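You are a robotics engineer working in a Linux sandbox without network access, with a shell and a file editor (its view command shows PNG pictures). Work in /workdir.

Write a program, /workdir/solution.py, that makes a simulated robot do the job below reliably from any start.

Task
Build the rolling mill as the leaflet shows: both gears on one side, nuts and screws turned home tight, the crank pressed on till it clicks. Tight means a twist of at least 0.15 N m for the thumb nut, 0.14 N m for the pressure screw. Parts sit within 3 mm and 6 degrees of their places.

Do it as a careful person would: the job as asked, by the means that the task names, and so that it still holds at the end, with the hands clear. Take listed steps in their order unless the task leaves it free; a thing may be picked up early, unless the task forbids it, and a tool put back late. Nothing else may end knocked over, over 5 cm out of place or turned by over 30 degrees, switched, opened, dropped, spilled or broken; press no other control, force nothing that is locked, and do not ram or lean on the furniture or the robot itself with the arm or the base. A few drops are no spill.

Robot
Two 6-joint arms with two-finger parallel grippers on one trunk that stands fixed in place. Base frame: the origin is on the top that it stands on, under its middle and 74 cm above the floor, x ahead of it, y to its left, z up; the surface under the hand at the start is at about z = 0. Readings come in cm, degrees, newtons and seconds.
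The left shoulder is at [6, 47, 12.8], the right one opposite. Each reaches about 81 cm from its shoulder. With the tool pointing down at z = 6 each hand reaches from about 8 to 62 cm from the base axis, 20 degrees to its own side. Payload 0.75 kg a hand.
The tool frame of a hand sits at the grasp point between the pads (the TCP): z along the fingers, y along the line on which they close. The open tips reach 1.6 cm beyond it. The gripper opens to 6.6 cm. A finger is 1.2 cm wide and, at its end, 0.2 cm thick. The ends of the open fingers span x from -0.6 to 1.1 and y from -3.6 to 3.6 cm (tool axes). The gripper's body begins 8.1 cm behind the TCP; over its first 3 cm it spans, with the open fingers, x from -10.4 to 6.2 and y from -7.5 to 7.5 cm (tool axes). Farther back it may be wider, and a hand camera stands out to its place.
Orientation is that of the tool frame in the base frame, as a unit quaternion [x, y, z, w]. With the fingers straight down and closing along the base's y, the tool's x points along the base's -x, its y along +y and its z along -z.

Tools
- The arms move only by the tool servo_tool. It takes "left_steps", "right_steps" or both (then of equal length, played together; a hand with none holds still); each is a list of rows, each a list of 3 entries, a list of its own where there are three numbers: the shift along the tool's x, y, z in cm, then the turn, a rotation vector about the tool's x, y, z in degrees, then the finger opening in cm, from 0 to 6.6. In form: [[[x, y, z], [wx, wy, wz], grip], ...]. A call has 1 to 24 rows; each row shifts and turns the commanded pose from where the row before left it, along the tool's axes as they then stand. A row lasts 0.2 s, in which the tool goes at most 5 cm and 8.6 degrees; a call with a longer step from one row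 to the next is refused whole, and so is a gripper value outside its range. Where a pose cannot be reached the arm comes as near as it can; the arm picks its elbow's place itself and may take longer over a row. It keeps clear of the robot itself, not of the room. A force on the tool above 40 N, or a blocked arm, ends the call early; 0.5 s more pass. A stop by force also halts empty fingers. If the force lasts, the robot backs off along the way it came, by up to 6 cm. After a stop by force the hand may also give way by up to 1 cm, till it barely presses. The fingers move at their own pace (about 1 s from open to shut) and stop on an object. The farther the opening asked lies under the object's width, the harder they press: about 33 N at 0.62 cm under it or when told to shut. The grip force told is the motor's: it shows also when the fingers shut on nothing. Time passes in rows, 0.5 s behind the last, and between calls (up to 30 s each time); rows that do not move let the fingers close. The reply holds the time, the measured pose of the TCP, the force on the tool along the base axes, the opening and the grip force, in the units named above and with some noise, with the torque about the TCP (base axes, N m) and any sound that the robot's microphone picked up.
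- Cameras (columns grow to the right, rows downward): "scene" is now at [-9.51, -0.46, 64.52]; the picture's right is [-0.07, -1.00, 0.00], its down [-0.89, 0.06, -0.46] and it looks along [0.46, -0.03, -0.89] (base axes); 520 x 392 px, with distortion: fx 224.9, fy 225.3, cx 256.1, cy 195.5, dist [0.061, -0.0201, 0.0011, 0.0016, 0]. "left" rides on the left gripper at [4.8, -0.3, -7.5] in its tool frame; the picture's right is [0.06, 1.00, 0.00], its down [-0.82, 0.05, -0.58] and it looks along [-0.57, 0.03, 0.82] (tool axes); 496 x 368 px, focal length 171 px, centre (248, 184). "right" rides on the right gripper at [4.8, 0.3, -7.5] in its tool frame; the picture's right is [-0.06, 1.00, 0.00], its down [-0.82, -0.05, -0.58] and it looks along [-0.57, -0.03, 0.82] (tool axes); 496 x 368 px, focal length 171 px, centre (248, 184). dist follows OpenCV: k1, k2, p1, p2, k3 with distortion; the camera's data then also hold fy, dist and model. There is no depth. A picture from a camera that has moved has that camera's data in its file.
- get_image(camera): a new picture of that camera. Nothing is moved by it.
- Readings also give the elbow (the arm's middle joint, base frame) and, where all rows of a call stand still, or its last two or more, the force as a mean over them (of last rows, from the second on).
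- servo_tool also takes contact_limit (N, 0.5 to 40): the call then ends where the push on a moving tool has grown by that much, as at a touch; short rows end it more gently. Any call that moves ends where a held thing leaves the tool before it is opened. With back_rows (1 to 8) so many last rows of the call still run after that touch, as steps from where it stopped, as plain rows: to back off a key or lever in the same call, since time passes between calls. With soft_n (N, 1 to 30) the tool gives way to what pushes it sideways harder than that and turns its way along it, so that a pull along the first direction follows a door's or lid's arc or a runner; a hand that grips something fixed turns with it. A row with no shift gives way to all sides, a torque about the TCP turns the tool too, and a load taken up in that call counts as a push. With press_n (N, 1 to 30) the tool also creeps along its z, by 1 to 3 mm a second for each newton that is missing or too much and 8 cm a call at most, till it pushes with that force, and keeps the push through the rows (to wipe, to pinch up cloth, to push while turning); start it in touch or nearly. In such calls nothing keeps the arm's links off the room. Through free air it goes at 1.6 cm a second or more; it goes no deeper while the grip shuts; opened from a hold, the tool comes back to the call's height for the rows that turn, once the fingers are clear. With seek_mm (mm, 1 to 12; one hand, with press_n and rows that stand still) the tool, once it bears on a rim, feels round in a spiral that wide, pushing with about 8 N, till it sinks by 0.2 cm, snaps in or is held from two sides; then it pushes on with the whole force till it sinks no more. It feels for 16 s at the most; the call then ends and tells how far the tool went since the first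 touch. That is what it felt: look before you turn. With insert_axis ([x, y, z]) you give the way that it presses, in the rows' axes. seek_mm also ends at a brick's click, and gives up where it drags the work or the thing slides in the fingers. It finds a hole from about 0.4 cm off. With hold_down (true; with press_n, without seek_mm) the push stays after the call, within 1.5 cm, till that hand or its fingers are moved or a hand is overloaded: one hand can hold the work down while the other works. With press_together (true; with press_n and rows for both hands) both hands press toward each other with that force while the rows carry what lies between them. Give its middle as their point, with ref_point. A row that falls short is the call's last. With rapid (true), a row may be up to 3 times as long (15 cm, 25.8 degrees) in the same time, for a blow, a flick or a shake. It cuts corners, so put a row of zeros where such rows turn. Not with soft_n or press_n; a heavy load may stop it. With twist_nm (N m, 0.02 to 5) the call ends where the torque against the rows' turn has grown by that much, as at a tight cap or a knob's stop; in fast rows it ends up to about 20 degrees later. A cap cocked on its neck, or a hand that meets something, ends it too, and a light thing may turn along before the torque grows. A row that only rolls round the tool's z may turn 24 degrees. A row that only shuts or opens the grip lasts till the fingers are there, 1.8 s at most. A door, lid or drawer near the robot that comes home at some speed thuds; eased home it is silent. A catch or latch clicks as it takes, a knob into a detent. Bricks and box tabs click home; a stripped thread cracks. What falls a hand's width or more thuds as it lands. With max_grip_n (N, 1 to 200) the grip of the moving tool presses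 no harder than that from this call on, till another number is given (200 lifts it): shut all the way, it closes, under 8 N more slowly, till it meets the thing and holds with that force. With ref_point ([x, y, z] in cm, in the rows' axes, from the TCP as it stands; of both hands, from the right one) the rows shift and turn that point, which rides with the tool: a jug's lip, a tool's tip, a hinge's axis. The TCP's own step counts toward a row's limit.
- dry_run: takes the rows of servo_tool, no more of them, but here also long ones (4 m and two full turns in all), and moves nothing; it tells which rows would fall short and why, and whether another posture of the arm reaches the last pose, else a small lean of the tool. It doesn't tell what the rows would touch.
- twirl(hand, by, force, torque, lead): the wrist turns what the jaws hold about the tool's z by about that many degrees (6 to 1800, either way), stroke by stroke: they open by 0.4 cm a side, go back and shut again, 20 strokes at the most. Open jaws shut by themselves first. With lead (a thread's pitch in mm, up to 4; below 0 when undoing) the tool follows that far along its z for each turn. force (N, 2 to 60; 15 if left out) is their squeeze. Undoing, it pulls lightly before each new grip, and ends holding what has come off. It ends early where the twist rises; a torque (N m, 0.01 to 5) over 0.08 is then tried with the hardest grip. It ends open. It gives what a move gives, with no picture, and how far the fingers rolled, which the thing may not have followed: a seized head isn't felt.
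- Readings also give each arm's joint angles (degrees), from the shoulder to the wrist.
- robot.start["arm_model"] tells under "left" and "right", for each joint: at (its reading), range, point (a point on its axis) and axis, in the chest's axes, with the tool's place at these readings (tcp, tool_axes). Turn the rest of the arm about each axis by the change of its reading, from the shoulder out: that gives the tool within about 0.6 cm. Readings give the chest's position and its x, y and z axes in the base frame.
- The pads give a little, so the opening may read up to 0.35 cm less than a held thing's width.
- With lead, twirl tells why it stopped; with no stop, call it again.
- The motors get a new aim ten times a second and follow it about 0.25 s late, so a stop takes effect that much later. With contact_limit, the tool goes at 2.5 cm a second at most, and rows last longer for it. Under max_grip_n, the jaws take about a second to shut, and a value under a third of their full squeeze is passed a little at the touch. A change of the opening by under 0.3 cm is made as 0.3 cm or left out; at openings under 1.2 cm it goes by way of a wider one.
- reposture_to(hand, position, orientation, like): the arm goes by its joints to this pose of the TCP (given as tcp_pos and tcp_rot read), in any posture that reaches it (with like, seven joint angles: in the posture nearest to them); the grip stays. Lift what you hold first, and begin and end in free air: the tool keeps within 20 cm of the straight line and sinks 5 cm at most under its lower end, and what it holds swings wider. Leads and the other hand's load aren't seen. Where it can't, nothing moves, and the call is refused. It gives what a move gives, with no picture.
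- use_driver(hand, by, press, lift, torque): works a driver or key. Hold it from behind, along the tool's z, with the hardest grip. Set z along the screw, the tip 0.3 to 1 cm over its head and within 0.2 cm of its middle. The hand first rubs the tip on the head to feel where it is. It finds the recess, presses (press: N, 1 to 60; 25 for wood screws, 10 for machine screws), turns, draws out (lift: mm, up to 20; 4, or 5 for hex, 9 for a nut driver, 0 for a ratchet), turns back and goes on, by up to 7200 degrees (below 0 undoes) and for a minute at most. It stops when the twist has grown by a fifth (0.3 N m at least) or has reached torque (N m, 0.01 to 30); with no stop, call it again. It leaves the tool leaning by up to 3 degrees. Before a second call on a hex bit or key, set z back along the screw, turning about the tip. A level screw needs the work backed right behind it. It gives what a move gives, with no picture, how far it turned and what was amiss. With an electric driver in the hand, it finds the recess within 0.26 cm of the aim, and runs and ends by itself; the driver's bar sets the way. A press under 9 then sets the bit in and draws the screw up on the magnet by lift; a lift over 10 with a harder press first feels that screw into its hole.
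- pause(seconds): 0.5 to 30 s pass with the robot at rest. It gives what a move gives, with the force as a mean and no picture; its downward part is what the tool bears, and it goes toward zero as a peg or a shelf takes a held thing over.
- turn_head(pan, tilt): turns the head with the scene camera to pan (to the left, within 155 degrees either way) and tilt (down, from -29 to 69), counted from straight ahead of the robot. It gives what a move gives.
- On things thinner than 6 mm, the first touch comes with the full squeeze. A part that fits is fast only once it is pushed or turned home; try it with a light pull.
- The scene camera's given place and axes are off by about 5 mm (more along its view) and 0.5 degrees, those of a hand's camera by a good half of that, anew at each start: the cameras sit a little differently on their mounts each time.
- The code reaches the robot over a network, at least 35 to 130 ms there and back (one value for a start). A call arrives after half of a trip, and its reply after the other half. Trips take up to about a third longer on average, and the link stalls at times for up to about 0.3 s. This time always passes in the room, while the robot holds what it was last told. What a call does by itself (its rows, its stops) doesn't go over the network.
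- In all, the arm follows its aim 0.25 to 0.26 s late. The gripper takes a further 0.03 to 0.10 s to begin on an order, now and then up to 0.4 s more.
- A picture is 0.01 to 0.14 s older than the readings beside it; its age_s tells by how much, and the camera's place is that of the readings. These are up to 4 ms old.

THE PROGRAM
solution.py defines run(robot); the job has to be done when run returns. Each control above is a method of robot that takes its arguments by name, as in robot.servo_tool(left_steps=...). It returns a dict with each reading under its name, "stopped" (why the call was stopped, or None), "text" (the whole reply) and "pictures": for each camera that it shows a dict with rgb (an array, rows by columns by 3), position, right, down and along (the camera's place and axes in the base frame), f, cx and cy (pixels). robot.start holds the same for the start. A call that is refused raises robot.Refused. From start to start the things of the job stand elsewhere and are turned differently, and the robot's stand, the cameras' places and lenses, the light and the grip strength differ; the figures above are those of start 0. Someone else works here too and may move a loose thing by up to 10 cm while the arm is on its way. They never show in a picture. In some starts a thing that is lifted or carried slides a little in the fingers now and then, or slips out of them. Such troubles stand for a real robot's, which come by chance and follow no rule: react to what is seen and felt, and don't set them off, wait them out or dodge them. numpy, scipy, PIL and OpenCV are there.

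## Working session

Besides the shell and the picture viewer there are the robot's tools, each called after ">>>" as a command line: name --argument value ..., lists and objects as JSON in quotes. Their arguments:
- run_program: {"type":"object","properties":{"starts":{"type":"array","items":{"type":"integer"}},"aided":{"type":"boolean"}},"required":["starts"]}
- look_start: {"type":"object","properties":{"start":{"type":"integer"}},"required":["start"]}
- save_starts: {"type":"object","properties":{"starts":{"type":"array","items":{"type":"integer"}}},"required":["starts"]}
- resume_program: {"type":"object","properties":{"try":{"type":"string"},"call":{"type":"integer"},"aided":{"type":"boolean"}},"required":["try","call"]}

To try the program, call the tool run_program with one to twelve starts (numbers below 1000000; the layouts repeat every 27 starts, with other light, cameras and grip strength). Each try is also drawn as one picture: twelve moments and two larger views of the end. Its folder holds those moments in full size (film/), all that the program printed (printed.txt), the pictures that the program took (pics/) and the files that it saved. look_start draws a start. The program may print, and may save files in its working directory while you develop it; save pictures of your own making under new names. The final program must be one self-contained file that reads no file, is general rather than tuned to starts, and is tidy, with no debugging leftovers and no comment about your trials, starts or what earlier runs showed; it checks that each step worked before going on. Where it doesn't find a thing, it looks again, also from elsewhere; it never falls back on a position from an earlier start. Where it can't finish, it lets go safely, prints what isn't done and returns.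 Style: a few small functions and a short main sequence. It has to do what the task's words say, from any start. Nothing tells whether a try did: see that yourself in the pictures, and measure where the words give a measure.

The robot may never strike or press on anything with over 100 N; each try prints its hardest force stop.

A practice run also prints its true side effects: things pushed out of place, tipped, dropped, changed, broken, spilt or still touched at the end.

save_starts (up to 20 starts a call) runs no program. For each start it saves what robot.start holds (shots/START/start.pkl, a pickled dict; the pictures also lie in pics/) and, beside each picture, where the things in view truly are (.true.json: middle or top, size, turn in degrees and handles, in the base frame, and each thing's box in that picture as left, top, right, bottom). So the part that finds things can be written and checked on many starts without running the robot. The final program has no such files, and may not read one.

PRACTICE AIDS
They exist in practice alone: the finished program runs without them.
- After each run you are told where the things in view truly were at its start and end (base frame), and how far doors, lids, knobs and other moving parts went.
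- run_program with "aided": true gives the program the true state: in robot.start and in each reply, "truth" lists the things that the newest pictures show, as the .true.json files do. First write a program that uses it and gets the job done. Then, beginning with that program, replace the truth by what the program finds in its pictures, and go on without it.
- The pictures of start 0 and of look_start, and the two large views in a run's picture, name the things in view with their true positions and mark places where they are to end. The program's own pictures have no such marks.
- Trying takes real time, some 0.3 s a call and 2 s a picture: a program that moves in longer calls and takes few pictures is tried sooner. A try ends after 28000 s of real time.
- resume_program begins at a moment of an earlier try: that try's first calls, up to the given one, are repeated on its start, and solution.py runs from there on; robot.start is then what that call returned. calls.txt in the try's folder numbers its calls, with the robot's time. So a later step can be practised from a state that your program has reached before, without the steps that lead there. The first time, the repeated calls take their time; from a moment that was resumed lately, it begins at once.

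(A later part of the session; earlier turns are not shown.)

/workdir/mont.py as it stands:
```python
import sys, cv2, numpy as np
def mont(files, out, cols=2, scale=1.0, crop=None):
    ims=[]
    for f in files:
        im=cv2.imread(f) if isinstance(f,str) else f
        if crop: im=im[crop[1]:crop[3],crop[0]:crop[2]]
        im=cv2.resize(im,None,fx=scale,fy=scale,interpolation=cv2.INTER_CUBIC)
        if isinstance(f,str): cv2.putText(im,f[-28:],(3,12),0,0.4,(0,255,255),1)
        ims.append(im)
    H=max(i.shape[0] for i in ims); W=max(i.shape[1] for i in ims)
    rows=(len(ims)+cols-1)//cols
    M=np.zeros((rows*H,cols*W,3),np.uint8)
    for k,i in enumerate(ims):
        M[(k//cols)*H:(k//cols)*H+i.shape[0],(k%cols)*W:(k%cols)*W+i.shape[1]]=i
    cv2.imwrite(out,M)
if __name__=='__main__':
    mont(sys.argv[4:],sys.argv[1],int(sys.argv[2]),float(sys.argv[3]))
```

>>> run_program --starts '[27]' --aided true

```text
start 27: the program ran to its end; ended at 70 s after 73 calls; force stops 0; side effects: none; picture: runs/005_start27/film.png
truly, at the start (base frame, cm): bronze bearing middle [3.0, -18.0, 2.5], turned 123.0 degrees; bronze bearing middle [5.0, -23.0, 2.5], turned -90.0 degrees; bronze bearing middle [3.8, -28.0, 2.5], turned 127.0 degrees; bronze bearing middle [11.8, -16.2, 2.5], turned -90.0 degrees; pressure block middle [11.8, -23.0, 1.9], turned -90.0 degrees; pressure block middle [11.8, -29.8, 1.9], turned -90.0 degrees; drive roller middle [6.4, 23.2, 2.9], turned -76.0 degrees; top roller middle [12.9, 24.2, 2.9], turned -77.0 degrees; mill bridge middle [23.6, 32.9, 1.7], turned -148.0 degrees; thumb nut middle [19.2, -11.2, 0.7], turned 139.0 degrees; pressure screw middle [24.2, -12.4, 2.3], turned 168.0 degrees; thumb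 nut middle [17.9, -21.0, 1.5], turned 90.0 degrees; pressure screw middle [23.9, -17.8, 2.3], turned 145.0 degrees; mill crank middle [21.5, -29.2, 2.0], turned 0.0 degrees; mill frame middle [17.5, 2.0, 8.9], turned -90.0 degrees; rolling mill leaflet middle [46.7, 14.4, 13.3], turned -76.0 degrees
truly, at the end (base frame, cm): bronze bearing middle [3.0, -18.0, 2.5], turned 123.0 degrees; bronze bearing middle [5.0, -23.0, 2.5], turned -90.0 degrees; bronze bearing middle [3.8, -28.0, 2.5], turned 127.0 degrees; bronze bearing middle [11.8, -16.2, 2.5], turned -90.0 degrees; pressure block middle [11.8, -23.0, 1.9], turned -90.0 degrees; pressure block middle [11.8, -29.8, 1.9], turned -90.0 degrees; drive roller middle [6.4, 23.2, 2.9], turned -76.0 degrees; top roller middle [12.9, 24.2, 2.9], turned -77.0 degrees; mill bridge middle [23.6, 32.9, 1.7], turned -148.0 degrees; thumb nut middle [19.2, -11.2, 0.7], turned 139.0 degrees; pressure screw middle [24.2, -12.4, 2.3], turned 168.0 degrees; thumb nut middle [17.9, -21.0, 1.5], turned 90.0 degrees; pressure screw middle [23.9, -17.8, 2.3], turned 145.0 degrees; mill crank middle [21.5, -29.2, 2.0], turned 0.0 degrees; mill frame middle [17.5, 2.0, 8.9], turned -90.0 degrees; rolling mill leaflet middle [46.7, 14.4, 13.3], turned -76.0 degrees
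.6, 105.4, 74.9] [-1.4, -5.2, -2.3] 6.6
right [19.  -2.5 21. ] err [ 0.19  0.47 -0.89] [-1.6  -0.11 -0.11] [73.9, 23.5, 0.0, 62.4, -0.5, 95.6, 73.9] [3.0, 10.0, 2.5] 6.6
right [12.  2. 22.] err [ 0.23 -0.15 -0.35] [-0.69 -0.34  0.23] [82.9, 29.7, 0.0, 49.4, -0.5, 101.6, 82.6] [-1.4, -10.7, -4.7] 6.6
right [22.  2. 22.] err [-0.12 -0.13 -0.18] [-0.7  -0.2  -0.03] [72.2, 37.2, 0.0, 35.9, -0.5, 107.5, -62.9] [-4.0, -10.1, -5.1] 6.6
right [24.  2. 24.] err [-0.33 -0.11 -0.65] [-0.69 -0.23 -3.78] [70.3, 44.8, 0.0, 18.7, -0.6, 117.1, -106.1] [-2.9, -6.9, -3.0] 6.6
right [ 24. -25.  28.] err [-1.96  0.29 -0.56] [-0.08 -0.08 -3.49] [54.4, -15.4, 0.0, 97.6, -0.2, 97.9, -32.2] [1.5, 3.6, 3.0] 6.6
right [ 28. -35.  28.] err [-2.49 -0.09 -0.29] [ 0.34 -0.34 -3.32] [31.3, -24.2, 0.0, 104.5, 0.1, 99.3, 34.5] [3.1, 2.9, 2.9] 6.6
left [20. 25. 18.] err [-0.32 -0.07  0.35] [-0.92 -0.46  0.11] [58.1, -18.7, 0.0, 117.9, 0.2, 79.8, 58.1] [0.1, 0.4, 2.2] 6.6
left [24. 33.  8.] err [-0.02 -0.4   0.27] [-0.92 -0.46  0.23] [38.4, -17.4, 0.0, 137.3, 0.4, 59.2, 38.3] [0.4, -0.2, 3.3] 6.6
left [24. 33.  8.] err [ 0.01 -0.15  0.04] [-0.88 -0.17  0.  ] [37.8, -17.2, 0.0, 137.7, 0.6, 58.9, -20.5] [0.8, -1.9, 1.0] 6.6
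left [14. 24.  8.] err [-0.3   0.19  0.12] [-0.34 -0.23 -0.11] [71.3, -14.8, 0.0, 135.3, 0.0, 59.1, 71.2] [-1.2, 4.6, -1.1] 6.6
left [ 8. 23.  8.] err [-0.21  0.09  0.12] [-0.23 -0.23  0.  ] [85.8, -14.9, 0.0, 135.4, -0.2, 59.2, 85.9] [0.1, 2.7, -1.4] 6.6
left [ 8. 17.  8.] err [-0.16  0.28  0.15] [-0.23 -0.34  0.  ] [86.6, -4.3, 0.0, 124.4, -0.2, 59.5, 86.7] [0.1, 4.1, -1.5] 6.6
left [ 8. 29.  8.] err [ 0.06 -0.42  0.05] [-0.92 -0.34  0.  ] [83.9, -26.8, 0.0, 145.2, -0.2, 60.7, 83.9] [0.3, -3.2, 0.2] 6.6
STOP stopped in row 12 (left hand): the arm was blocked (upper arm on something outside); the commanded pose is now the measured one
left [ 9. 29.  8.] err [-0.79 -0.03 -0.55] [ 2.84  1.13 17.62] [83.8, -31.8, 0.0, 149.9, -0.8, 54.8, 11.9] [0.2, 2.9, -1.8] 6.6
left [20. 25. 25.] err [ 0.05  2.9  -1.04] [ 2.85  1.71 17.81] [53.6, -20.8, 0.0, 109.0, 0.2, 95.1, -18.6] [-2.9, 2.3, -2.9] 6.6
left [17.5 11.  14. ] err [ 4.34  3.07 -1.04] [ 2.74  1.76 17.56] [60.9, -10.4, 0.0, 125.3, 9.9, 39.3, -17.6] [-0.4, -0.7, 3.5] 6.6
left [17.5 11.  20. ] err [ 4.36  2.99 -1.54] [ 3.02  1.61 17.56] [62.2, -8.3, 0.0, 109.4, 4.5, 62.7, -11.6] [-1.9, 3.9, -2.1] 6.6
left [17.5  2.  22. ] err [ 7.11  3.31 -2.07] [ 2.93  1.46 17.65] [65.6, 22.2, 0.0, 64.8, 0.6, 96.2, -6.7] [-2.6, 7.2, -3.7] 6.6
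```

```bash
cd /workdir; head -22 runs/005_start27/printed.txt; python3 -c "
from mont import mont; import glob,cv2,pickle
L=pickle.load(open('runs/005_start27/log.pkl','rb'))
def im(i):
    x=cv2.rotate(L[i]['pic']['rgb'][:,:,::-1].copy(),cv2.ROTATE_180); x=x[70:].copy(); cv2.putText(x,str(i),(5,20),0,0.7,(0,255,0),2); return x
mont([im(i) for i in range(0,11)],'v/a.png',3,1.33)
mont([im(i) for i in range(11,23)],'v/b.png',3,1.33)
mont([im(i) for i in range(23,35)],'v/c.png',3,1.33)
print(L[3]['truth'])
"
```

```text
left [30. 40. 30.] err [ 0.18  0.09 -0.08] [-0.69  0.23  0.23] [15.4, -18.8, 0.0, 95.8, 0.8, 103.2, 15.7] [4.1, -1.0, 3.5] 6.6
right [ 14. -22.  16.] err [ 0.18 -0.01  0.31] [ 0.11 -0.11  0.  ] [71.9, -16.7, 0.0, 120.1, 0.0, 76.5, 71.9] [0.8, 0.4, 2.2] 6.6
right [ 13.  -16.2   8. ] err [ 0.16 -0.19  0.09] [-0.11 -0.23 -0.23] [77.0, -1.1, 0.0, 120.8, -0.2, 60.4, 77.2] [0.5, -1.5, 2.0] 6.6
right [ 13. -23.   7.] err [ 0.16  0.06 -0.05] [-0.46 -0.11 -0.23] [73.6, -10.9, 0.0, 134.2, -0.2, 57.2, 73.8] [1.1, 4.9, -0.3] 6.6
right [  8. -23.   8.] err [0.38 0.07 0.11] [ 0.   -0.34 -0.11] [84.6, -14.3, 0.0, 134.9, -0.3, 59.4, 84.8] [0.4, 4.8, -0.9] 6.6
right [ 22. -29.   7.] err [-0.17 -0.3   0.07] [-0.34  0.23 -0.11] [48.2, -13.7, 0.0, 136.6, 0.0, 57.5, 48.3] [-3.1, -3.1, -0.2] 6.6
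right [ 25. -16.   8.] err [-0.13 -0.28  0.06] [-0.11  0.   -0.11] [58.5, 6.8, 0.0, 110.7, 0.0, 62.6, 58.5] [-2.1, -5.0, -1.1] 6.6
right [ 20. -21.   6.] err [ 0.18  0.09 -0.05] [-0.46  0.23 -0.23] [61.5, -1.4, 0.0, 126.0, 0.0, 56.0, 61.6] [2.9, 5.2, -1.5] 6.6
right [ 20. -29.   9.] err [0.05 0.18 0.11] [ 0.08 -0.24  0.16] [52.4, -17.9, 0.0, 136.0, -0.1, 61.8, -37.7] [2.8, 3.5, 0.0] 6.6
right [ 20. -27.   7.] err [-0.03  0.22  0.1 ] [-0.54  0.02  0.33] [44.1, -21.0, 0.0, 145.5, 20.3, 43.7, -59.7] [3.1, 2.9, 0.0] 6.6
right [ 12. -15.   7.] err [ 0.15 -0.52 -0.23] [-0.   -0.32 -0.16] [79.1, 1.3, 0.0, 120.7, -0.3, 58.0, -10.7] [-0.7, -4.9, -1.2] 6.6
right [ 12. -22.   7.] err [ 0.2  -0.02 -0.31] [-0.84 -0.24 -0.02] [74.4, -15.3, 0.0, 139.6, 3.0, 46.8, -17.5] [1.1, 4.9, 0.9] 6.6
right [ 18. -14.  26.] err [-0.49 -0.22 -0.32] [-0.41 -0.08  0.  ] [70.8, -1.9, 0.0, 86.7, -0.3, 95.5, -19.3] [-2.7, -4.8, -4.0] 6.6
right [17.5 -8.  14. ] err [-0.41  0.01  0.23] [-0.41 -0.3   0.17] [69.3, -4.7, 0.0, 117.4, 15.3, 40.2, -30.3] [-0.8, 2.4, 3.2] 6.6
right [17.5 -7.  10. ] err [-0.23  0.01  0.3 ] [ 0.05 -1.32  0.91] [65.6, -2.4, 0.0, 134.0, 86.8, 18.4, -104.6] [0.3, 0.8, 1.3] 6.6
right [17.5 -7.  20. ] err [ 0.15 -0.31 -0.39] [-0.21 -0.33 -0.47] [70.7, -1.4, 0.0, 100.1, 6.9, 62.6, -21.2] [-1.3, -4.7, -2.1] 6.6
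right [17.5 -4.  24. ] err [-0.14 -0.36 -0.31] [-0.41 -0.24  0.  ] [75.2, 17.1, 0.0, 65.4, -0.3, 97.9, -14.9] [-2.5, -6.6, -3.4] 6.6
right [17.5  3.  22. ] err [-0.04 -0.08 -0.29] [-0.73 -0.24  0.  ] [77.2, 36.4, 0.0, 37.6, -0.4, 106.7, -13.0] [-2.6, -10.5, -4.7] 6.6
right [17.5  2.  22. ] err [-0.08  0.38 -1.26] [-1.7  -0.08  0.69] [77.2, 34.9, 0.0, 42.3, -0.5, 104.6, 31.3] [3.1, 13.3, 4.3] 6.6
right [19.  2. 22.] err [-0.08  0.11 -0.55] [-1.15 -0.34  0.46] [75.5, 34.9, 0.0, 40.7, -0.6, 105.4, 74.9] [-1.4, -5.2, -2.3] 6.6
right [19.  -2.5 21. ] err [ 0.19  0.47 -0.89] [-1.6  -0.11 -0.11] [73.9, 23.5, 0.0, 62.4, -0.5, 95.6, 73.9] [3.0, 10.0, 2.5] 6.6
right [12.  2. 22.] err [ 0.23 -0.15 -0.35] [-0.69 -0.34  0.23] [82.9, 29.7, 0.0, 49.4, -0.5, 101.6, 82.6] [-1.4, -10.7, -4.7] 6.6
[{'name': 'bronze bearing', 'centre': [3.0, -18.0, 2.5], 'size': [2.7, 3.8, 3.4], 'yaw': 123.0, 'tilt': 0, 'foot_top_z': [0.8, 4.2]}, {'name': 'bronze bearing', 'centre': [5.0, -23.0, 2.5], 'size': [2.7, 3.8, 3.4], 'yaw': -90.0, 'tilt': 0, 'foot_top_z': [0.8, 4.2]}, {'name': 'bronze bearing', 'centre': [3.8, -28.0, 2.5], 'size': [2.7, 3.8, 3.4], 'yaw': 127.0, 'tilt': 0, 'foot_top_z': [0.8, 4.2]}, {'name': 'bronze bearing', 'centre': [11.8, -16.2, 2.5], 'size': [2.7, 3.8, 3.4], 'yaw': -90.0, 'tilt': 0, 'foot_top_z': [0.8, 4.2]}, {'name': 'pressure block', 'centre': [11.8, -23.0, 1.9], 'size': [2.7, 3.8, 2.2], 'yaw': -90.0, 'tilt': 0, 'foot_top_z': [0.8, 3.0]}, {'name': 'pressure block', 'centre': [11.8, -29.8, 1.9], 'size': [2.7, 3.8, 2.2], 'yaw': -90.0, 'tilt': 0, 'foot_top_z': [0.8, 3.0]}, {'name': 'drive roller', 'centre': [6.4, 23.2, 2.9], 'size': [3.4, 3.4, 14.9], 'yaw': -76.0, 'tilt': 90, 'foot_top_z': [1.2, 4.6]}, {'name': 'top roller', 'centre': [12.9, 24.2, 2.9], 'size': [3.4, 3.4, 13.0],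 'yaw': -77.0, 'tilt': 90, 'foot_top_z': [1.2, 4.6]}, {'name': 'mill bridge', 'centre': [23.6, 32.9, 1.7], 'size': [11.0, 7.2, 1.8], 'yaw': -148.0, 'tilt': 0, 'foot_top_z': [0.8, 2.6]}, {'name': 'thumb nut', 'centre': [19.2, -11.2, 0.7], 'size': [2.2, 2.2, 1.4], 'yaw': 139.0, 'tilt': 0, 'foot_top_z': [0.0, 1.4]}, {'name': 'pressure screw', 'centre': [24.2, -12.4, 2.3], 'size': [3.0, 3.0, 6.0], 'yaw': 168.0, 'tilt': 90, 'foot_top_z': [0.8, 3.8]}, {'name': 'thumb nut', 'centre': [17.9, -21.0, 1.5], 'size': [2.2, 2.2, 1.4], 'yaw': 90.0, 'tilt': 0, 'foot_top_z': [0.8, 2.2]}, {'name': 'pressure screw', 'centre': [23.9, -17.8, 2.3], 'size': [3.0, 3.0, 6.0], 'yaw': 145.0, 'tilt': 90, 'foot_top_z': [0.8, 3.8]}, {'name': 'mill crank', 'centre': [21.5, -29.2, 2.0], 'size': [8.4, 2.4, 7.3], 'yaw': 0.0, 'tilt': 90, 'foot_top_z': [0.8, 3.2]}, {'name': 'fittings board', 'centre': [14.5, -23.0, 1.5], 'size': [21.0, 26.0, 3.0], 'yaw': -90.0, 'tilt': 0, 'foot_top_z': [0.0, 3.0]}, {'name': 'mill frame', 'centre': [17.5, 2.0, 8.9], 'size': [13.2, 15.0, 17.8], 'yaw': -90.0, 'tilt': 0, 'foot_top_z': [0.0, 17.8]}]
```

View /workdir/v/a.png

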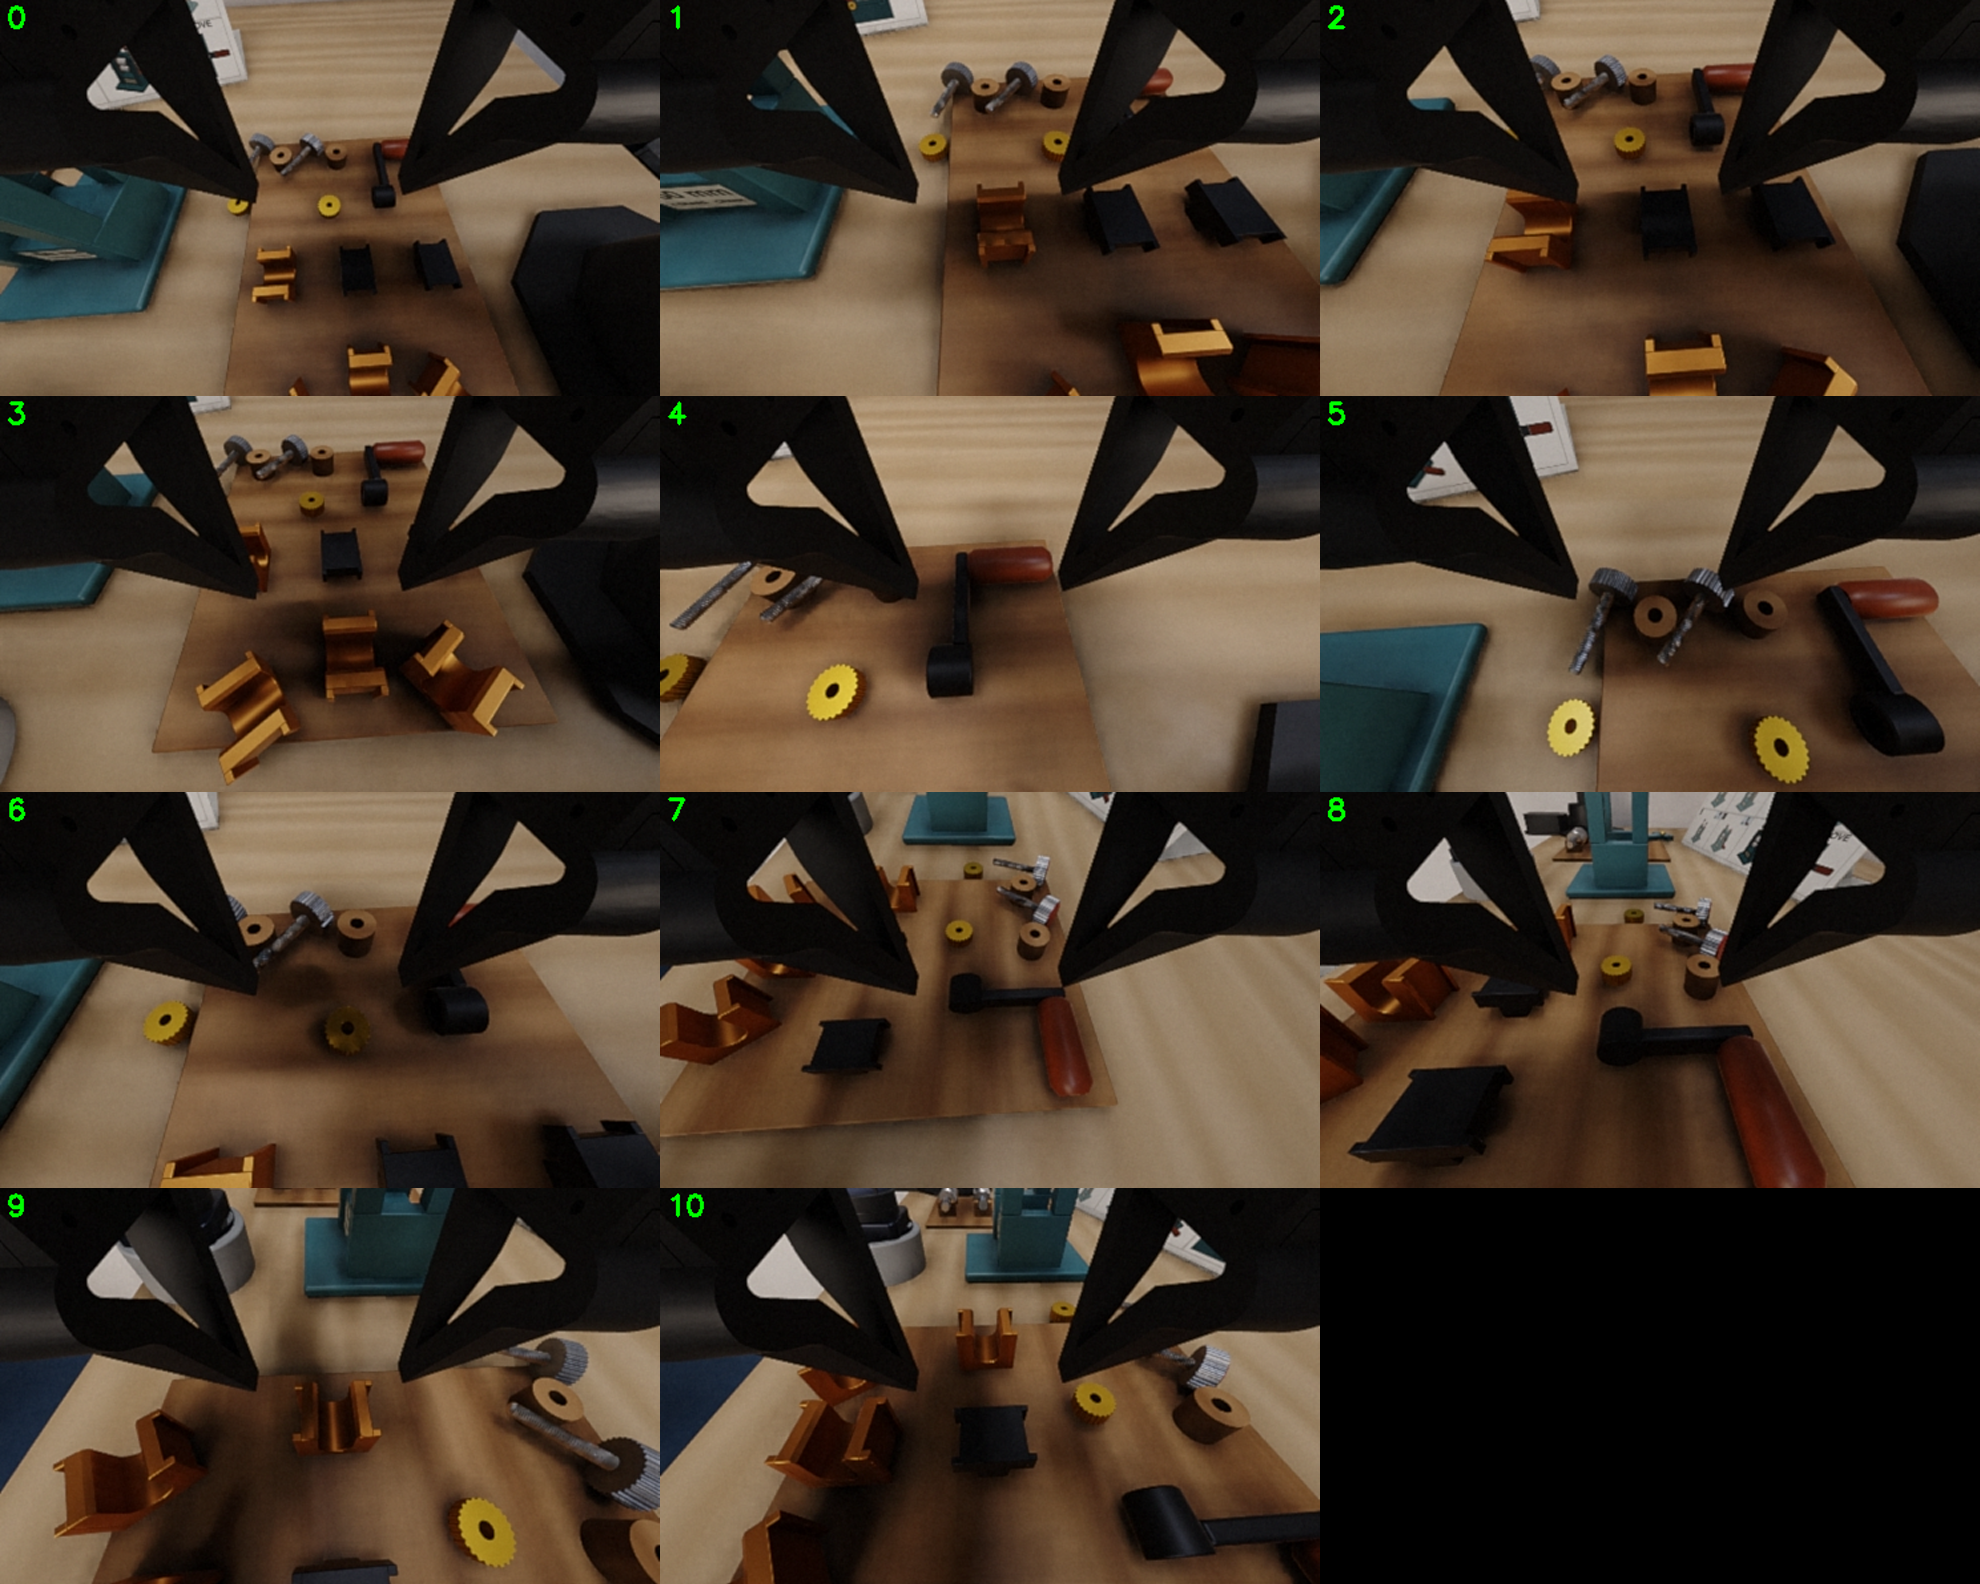

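View /workdir/v/b.png

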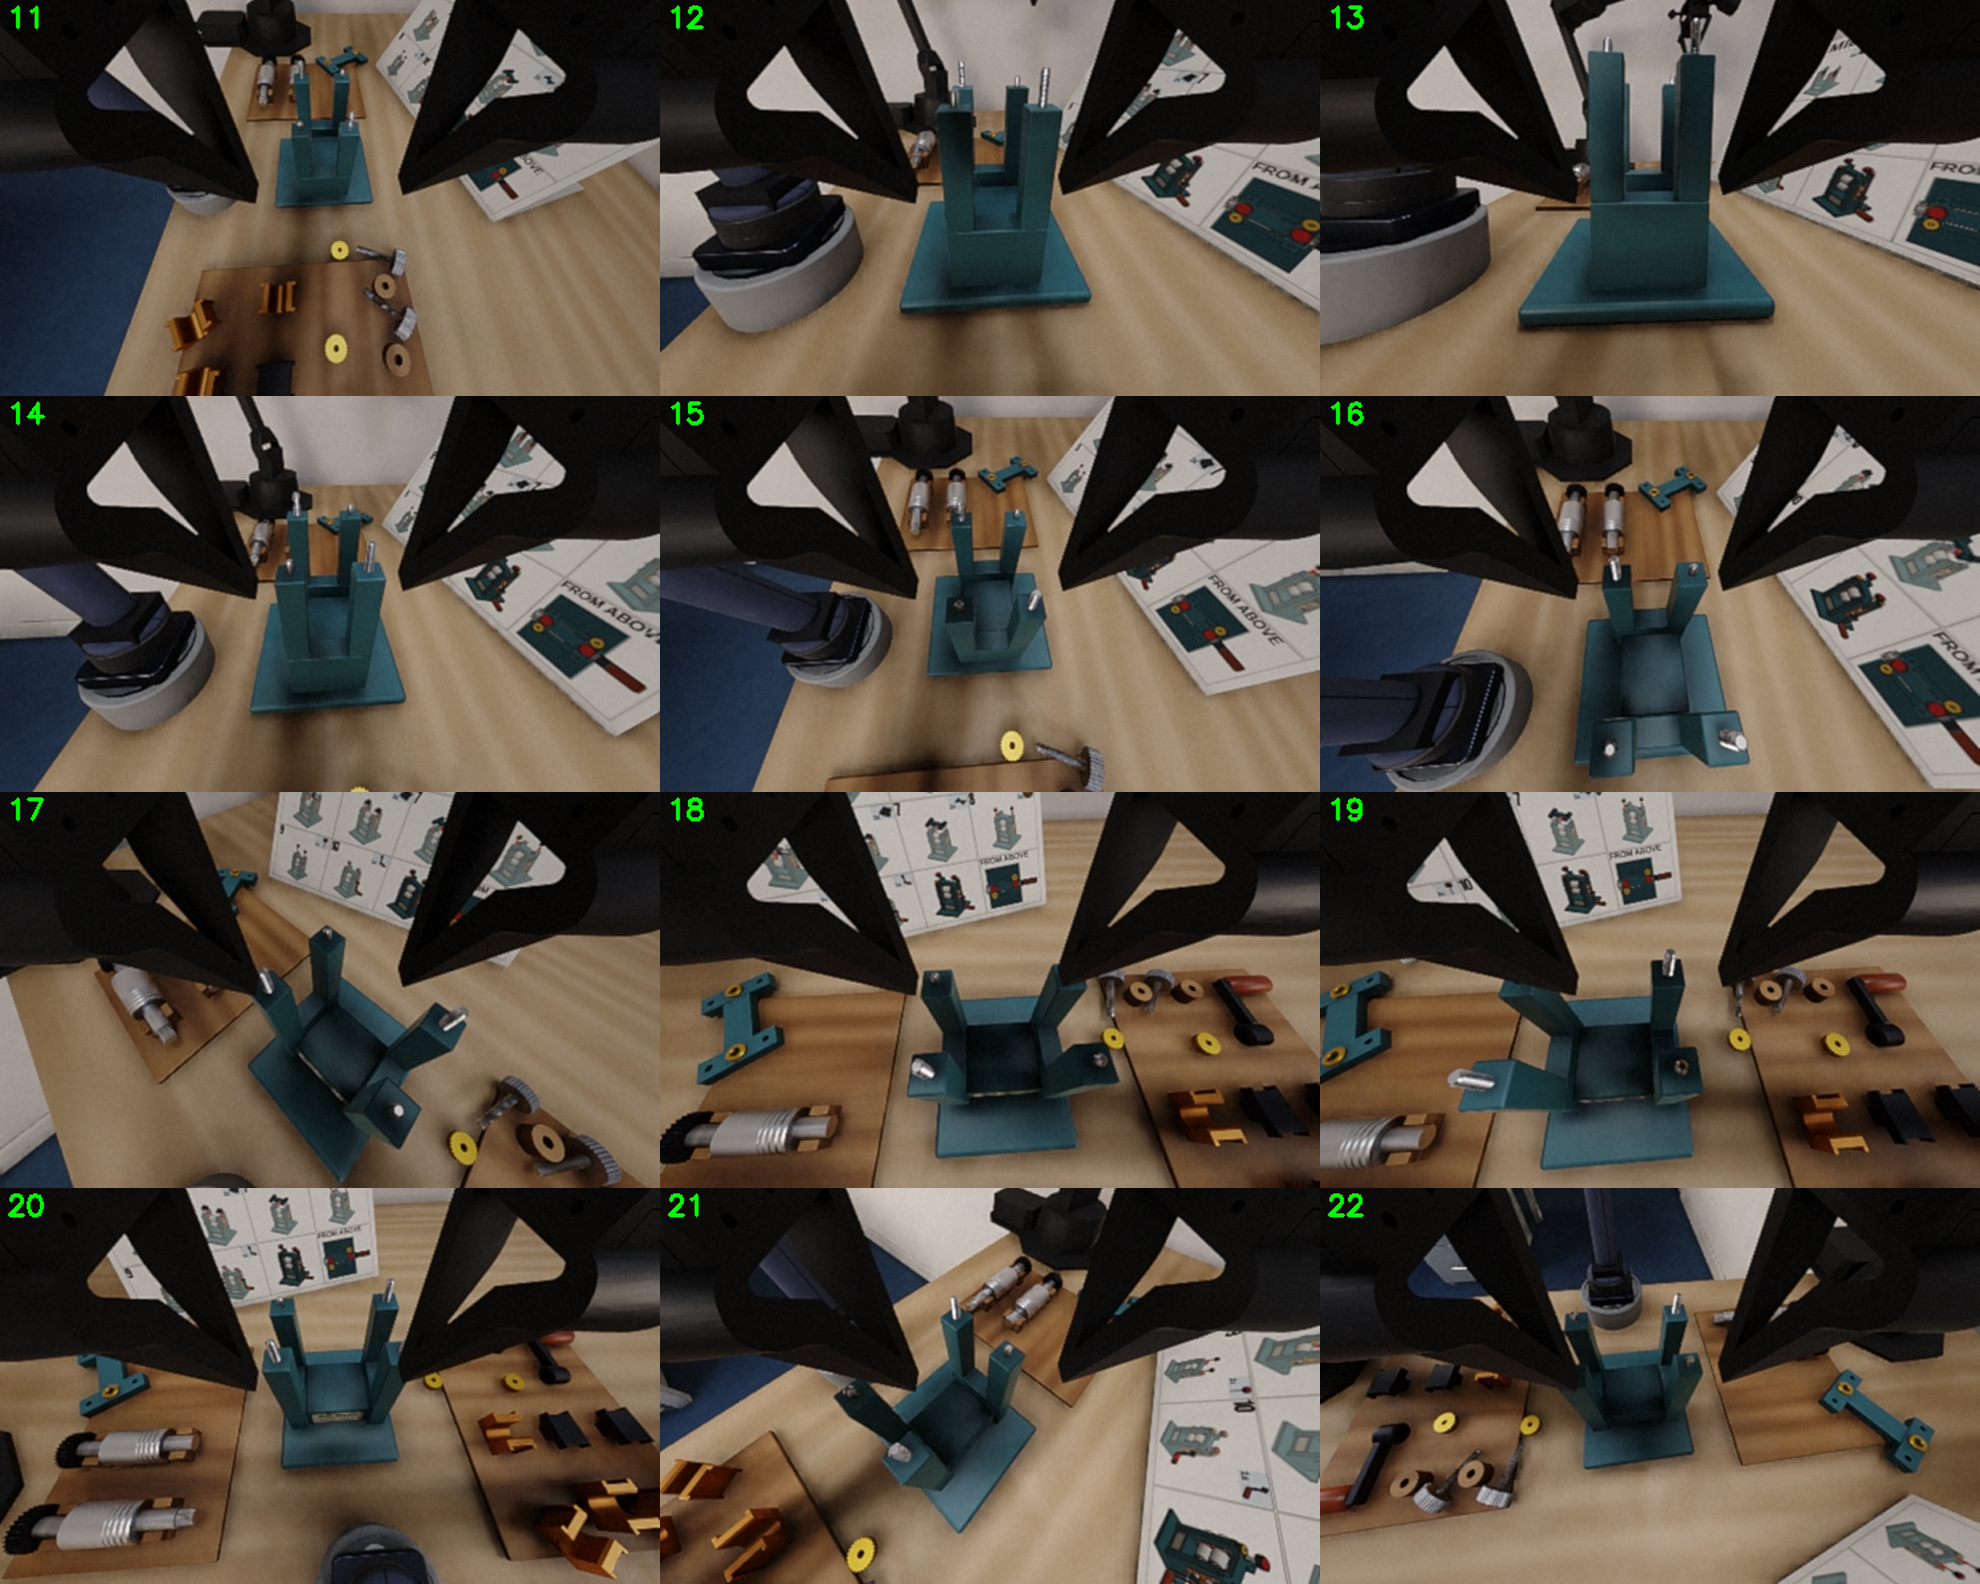

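View /workdir/v/c.png

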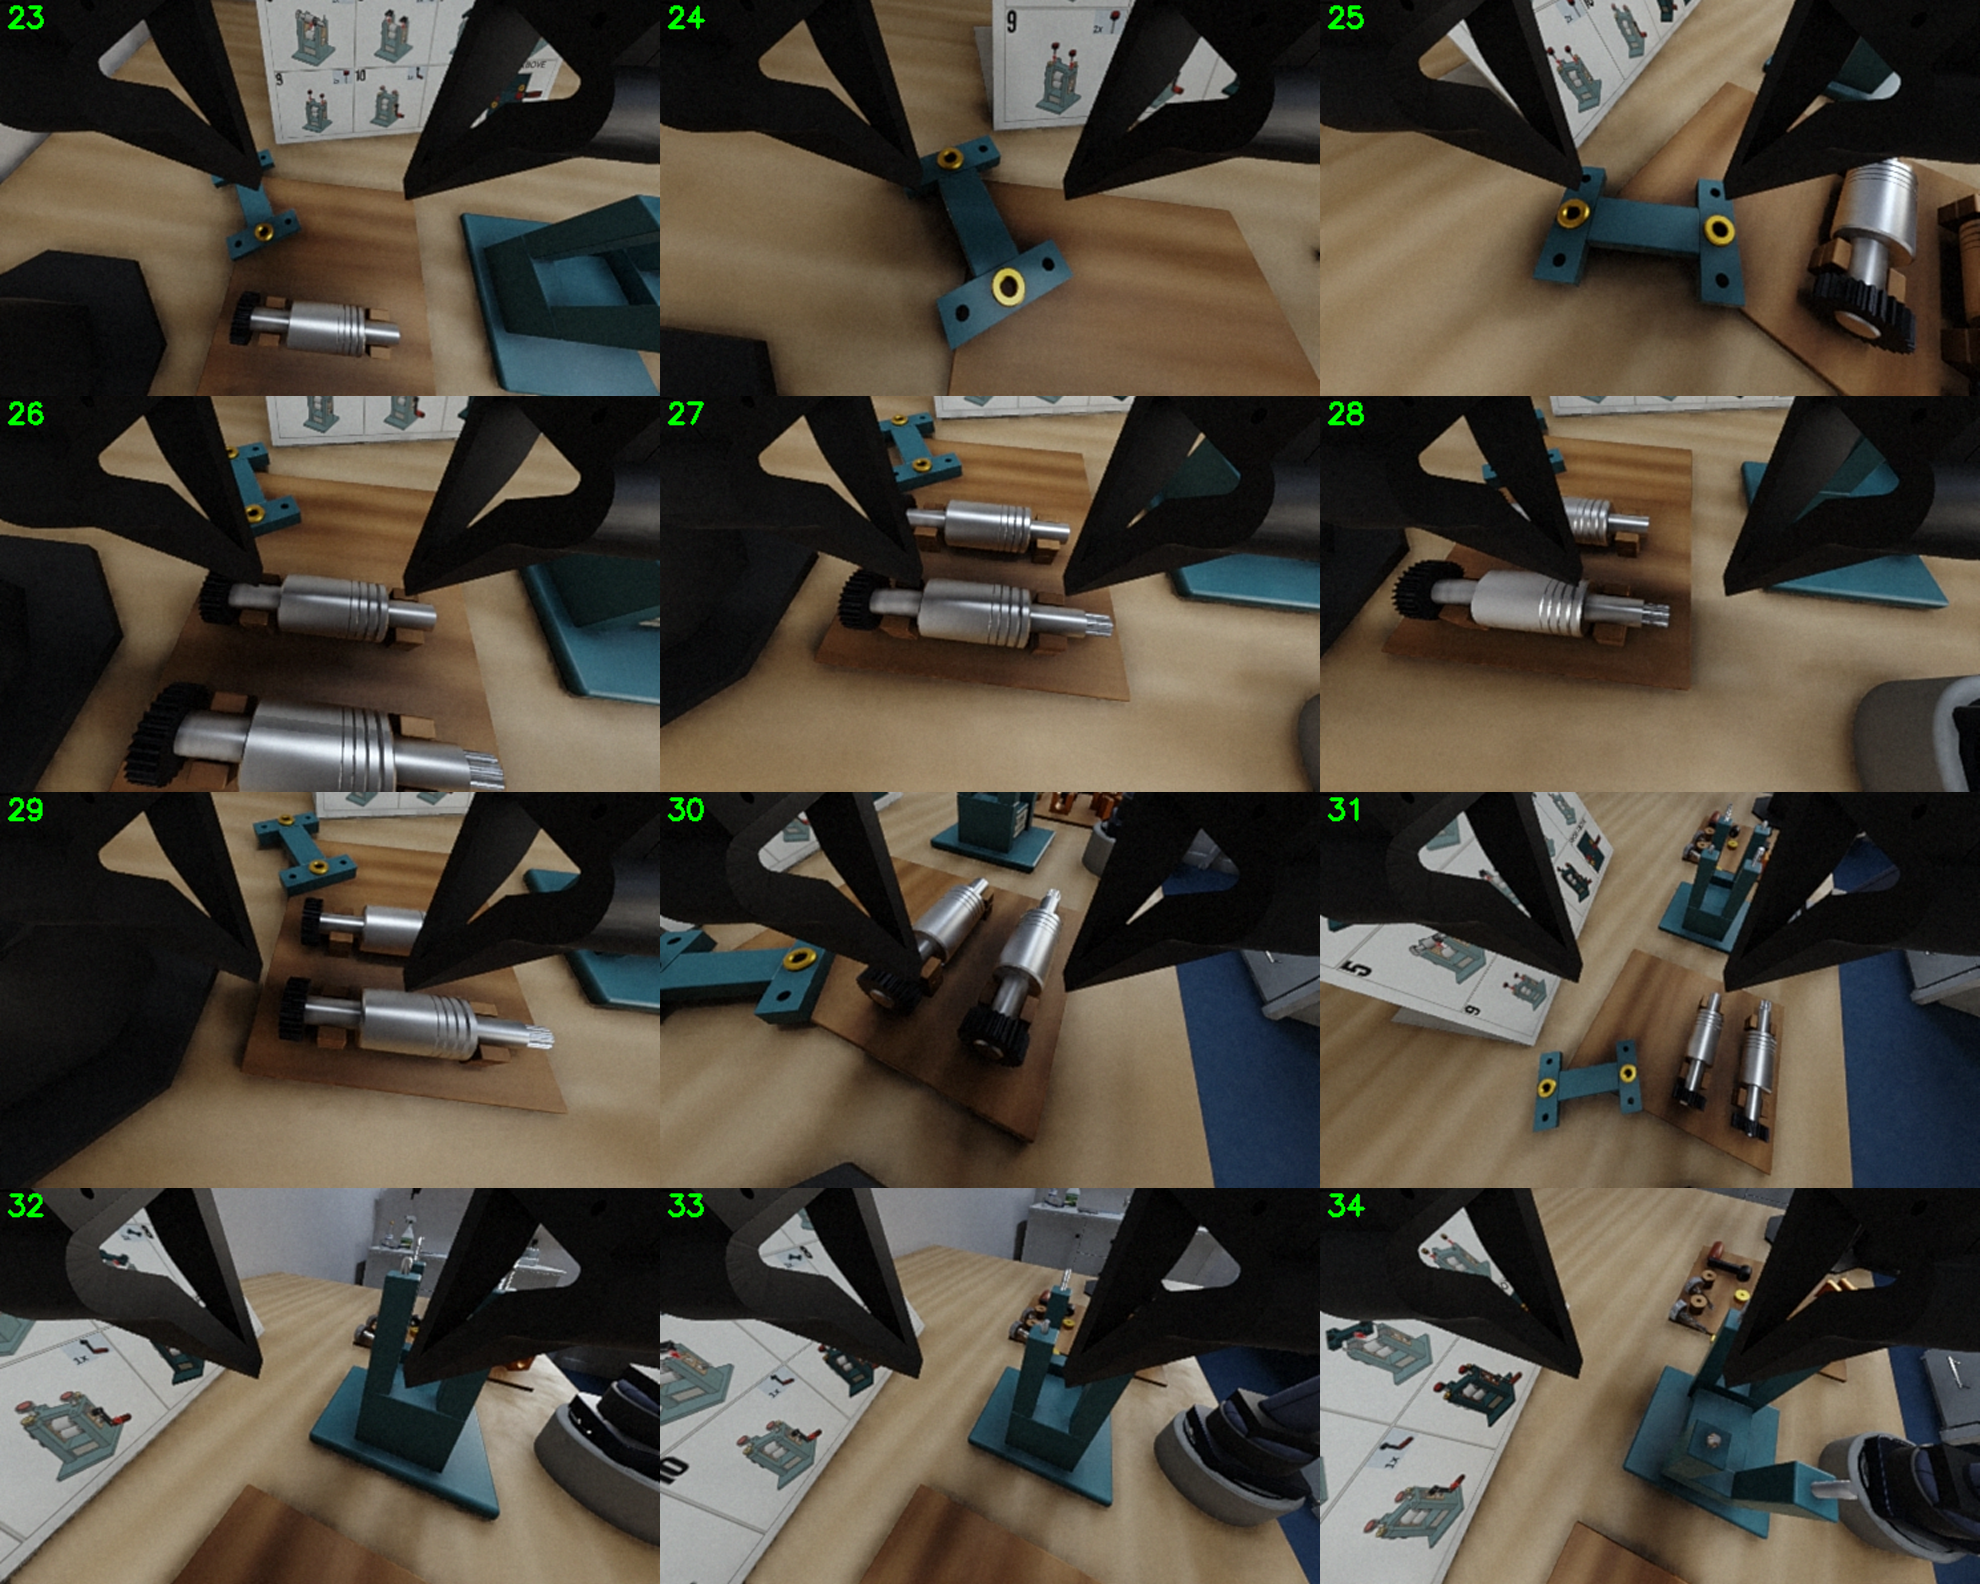

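```bash
cd /workdir; python3 -c "
from mont import mont; import glob,cv2,pickle,numpy as np
L=pickle.load(open('runs/005_start27/log.pkl','rb'))
def im(i,X,Y,w=100,g=0.6):
    x=cv2.rotate(L[i]['pic']['rgb'][:,:,::-1].copy(),cv2.ROTATE_180)
    cx=int((X%660)/1.33); cy=int((Y%396)/1.33)+70
    x=cv2.getRectSubPix(x,(w,w),(cx+.5,cy+.5)); x=(255*(x/255.)**g).astype(np.uint8)
    return cv2.resize(x,(480,480),interpolation=cv2.INTER_CUBIC)
mont([im(9,335,1415),im(9,130,1480,130),im(10,830,1440,120),im(10,985,1340,70),im(8,1430,1110,140),im(8,1505,1000,70),im(7,845,1045,80),im(1,1230,210,90),im(8,1380,990,120),im(9,580,1450,140),im(13,1650,90,140),im(3,460,680,120)],'v/a.png',4,1)
"
```

```text
(no output)
```

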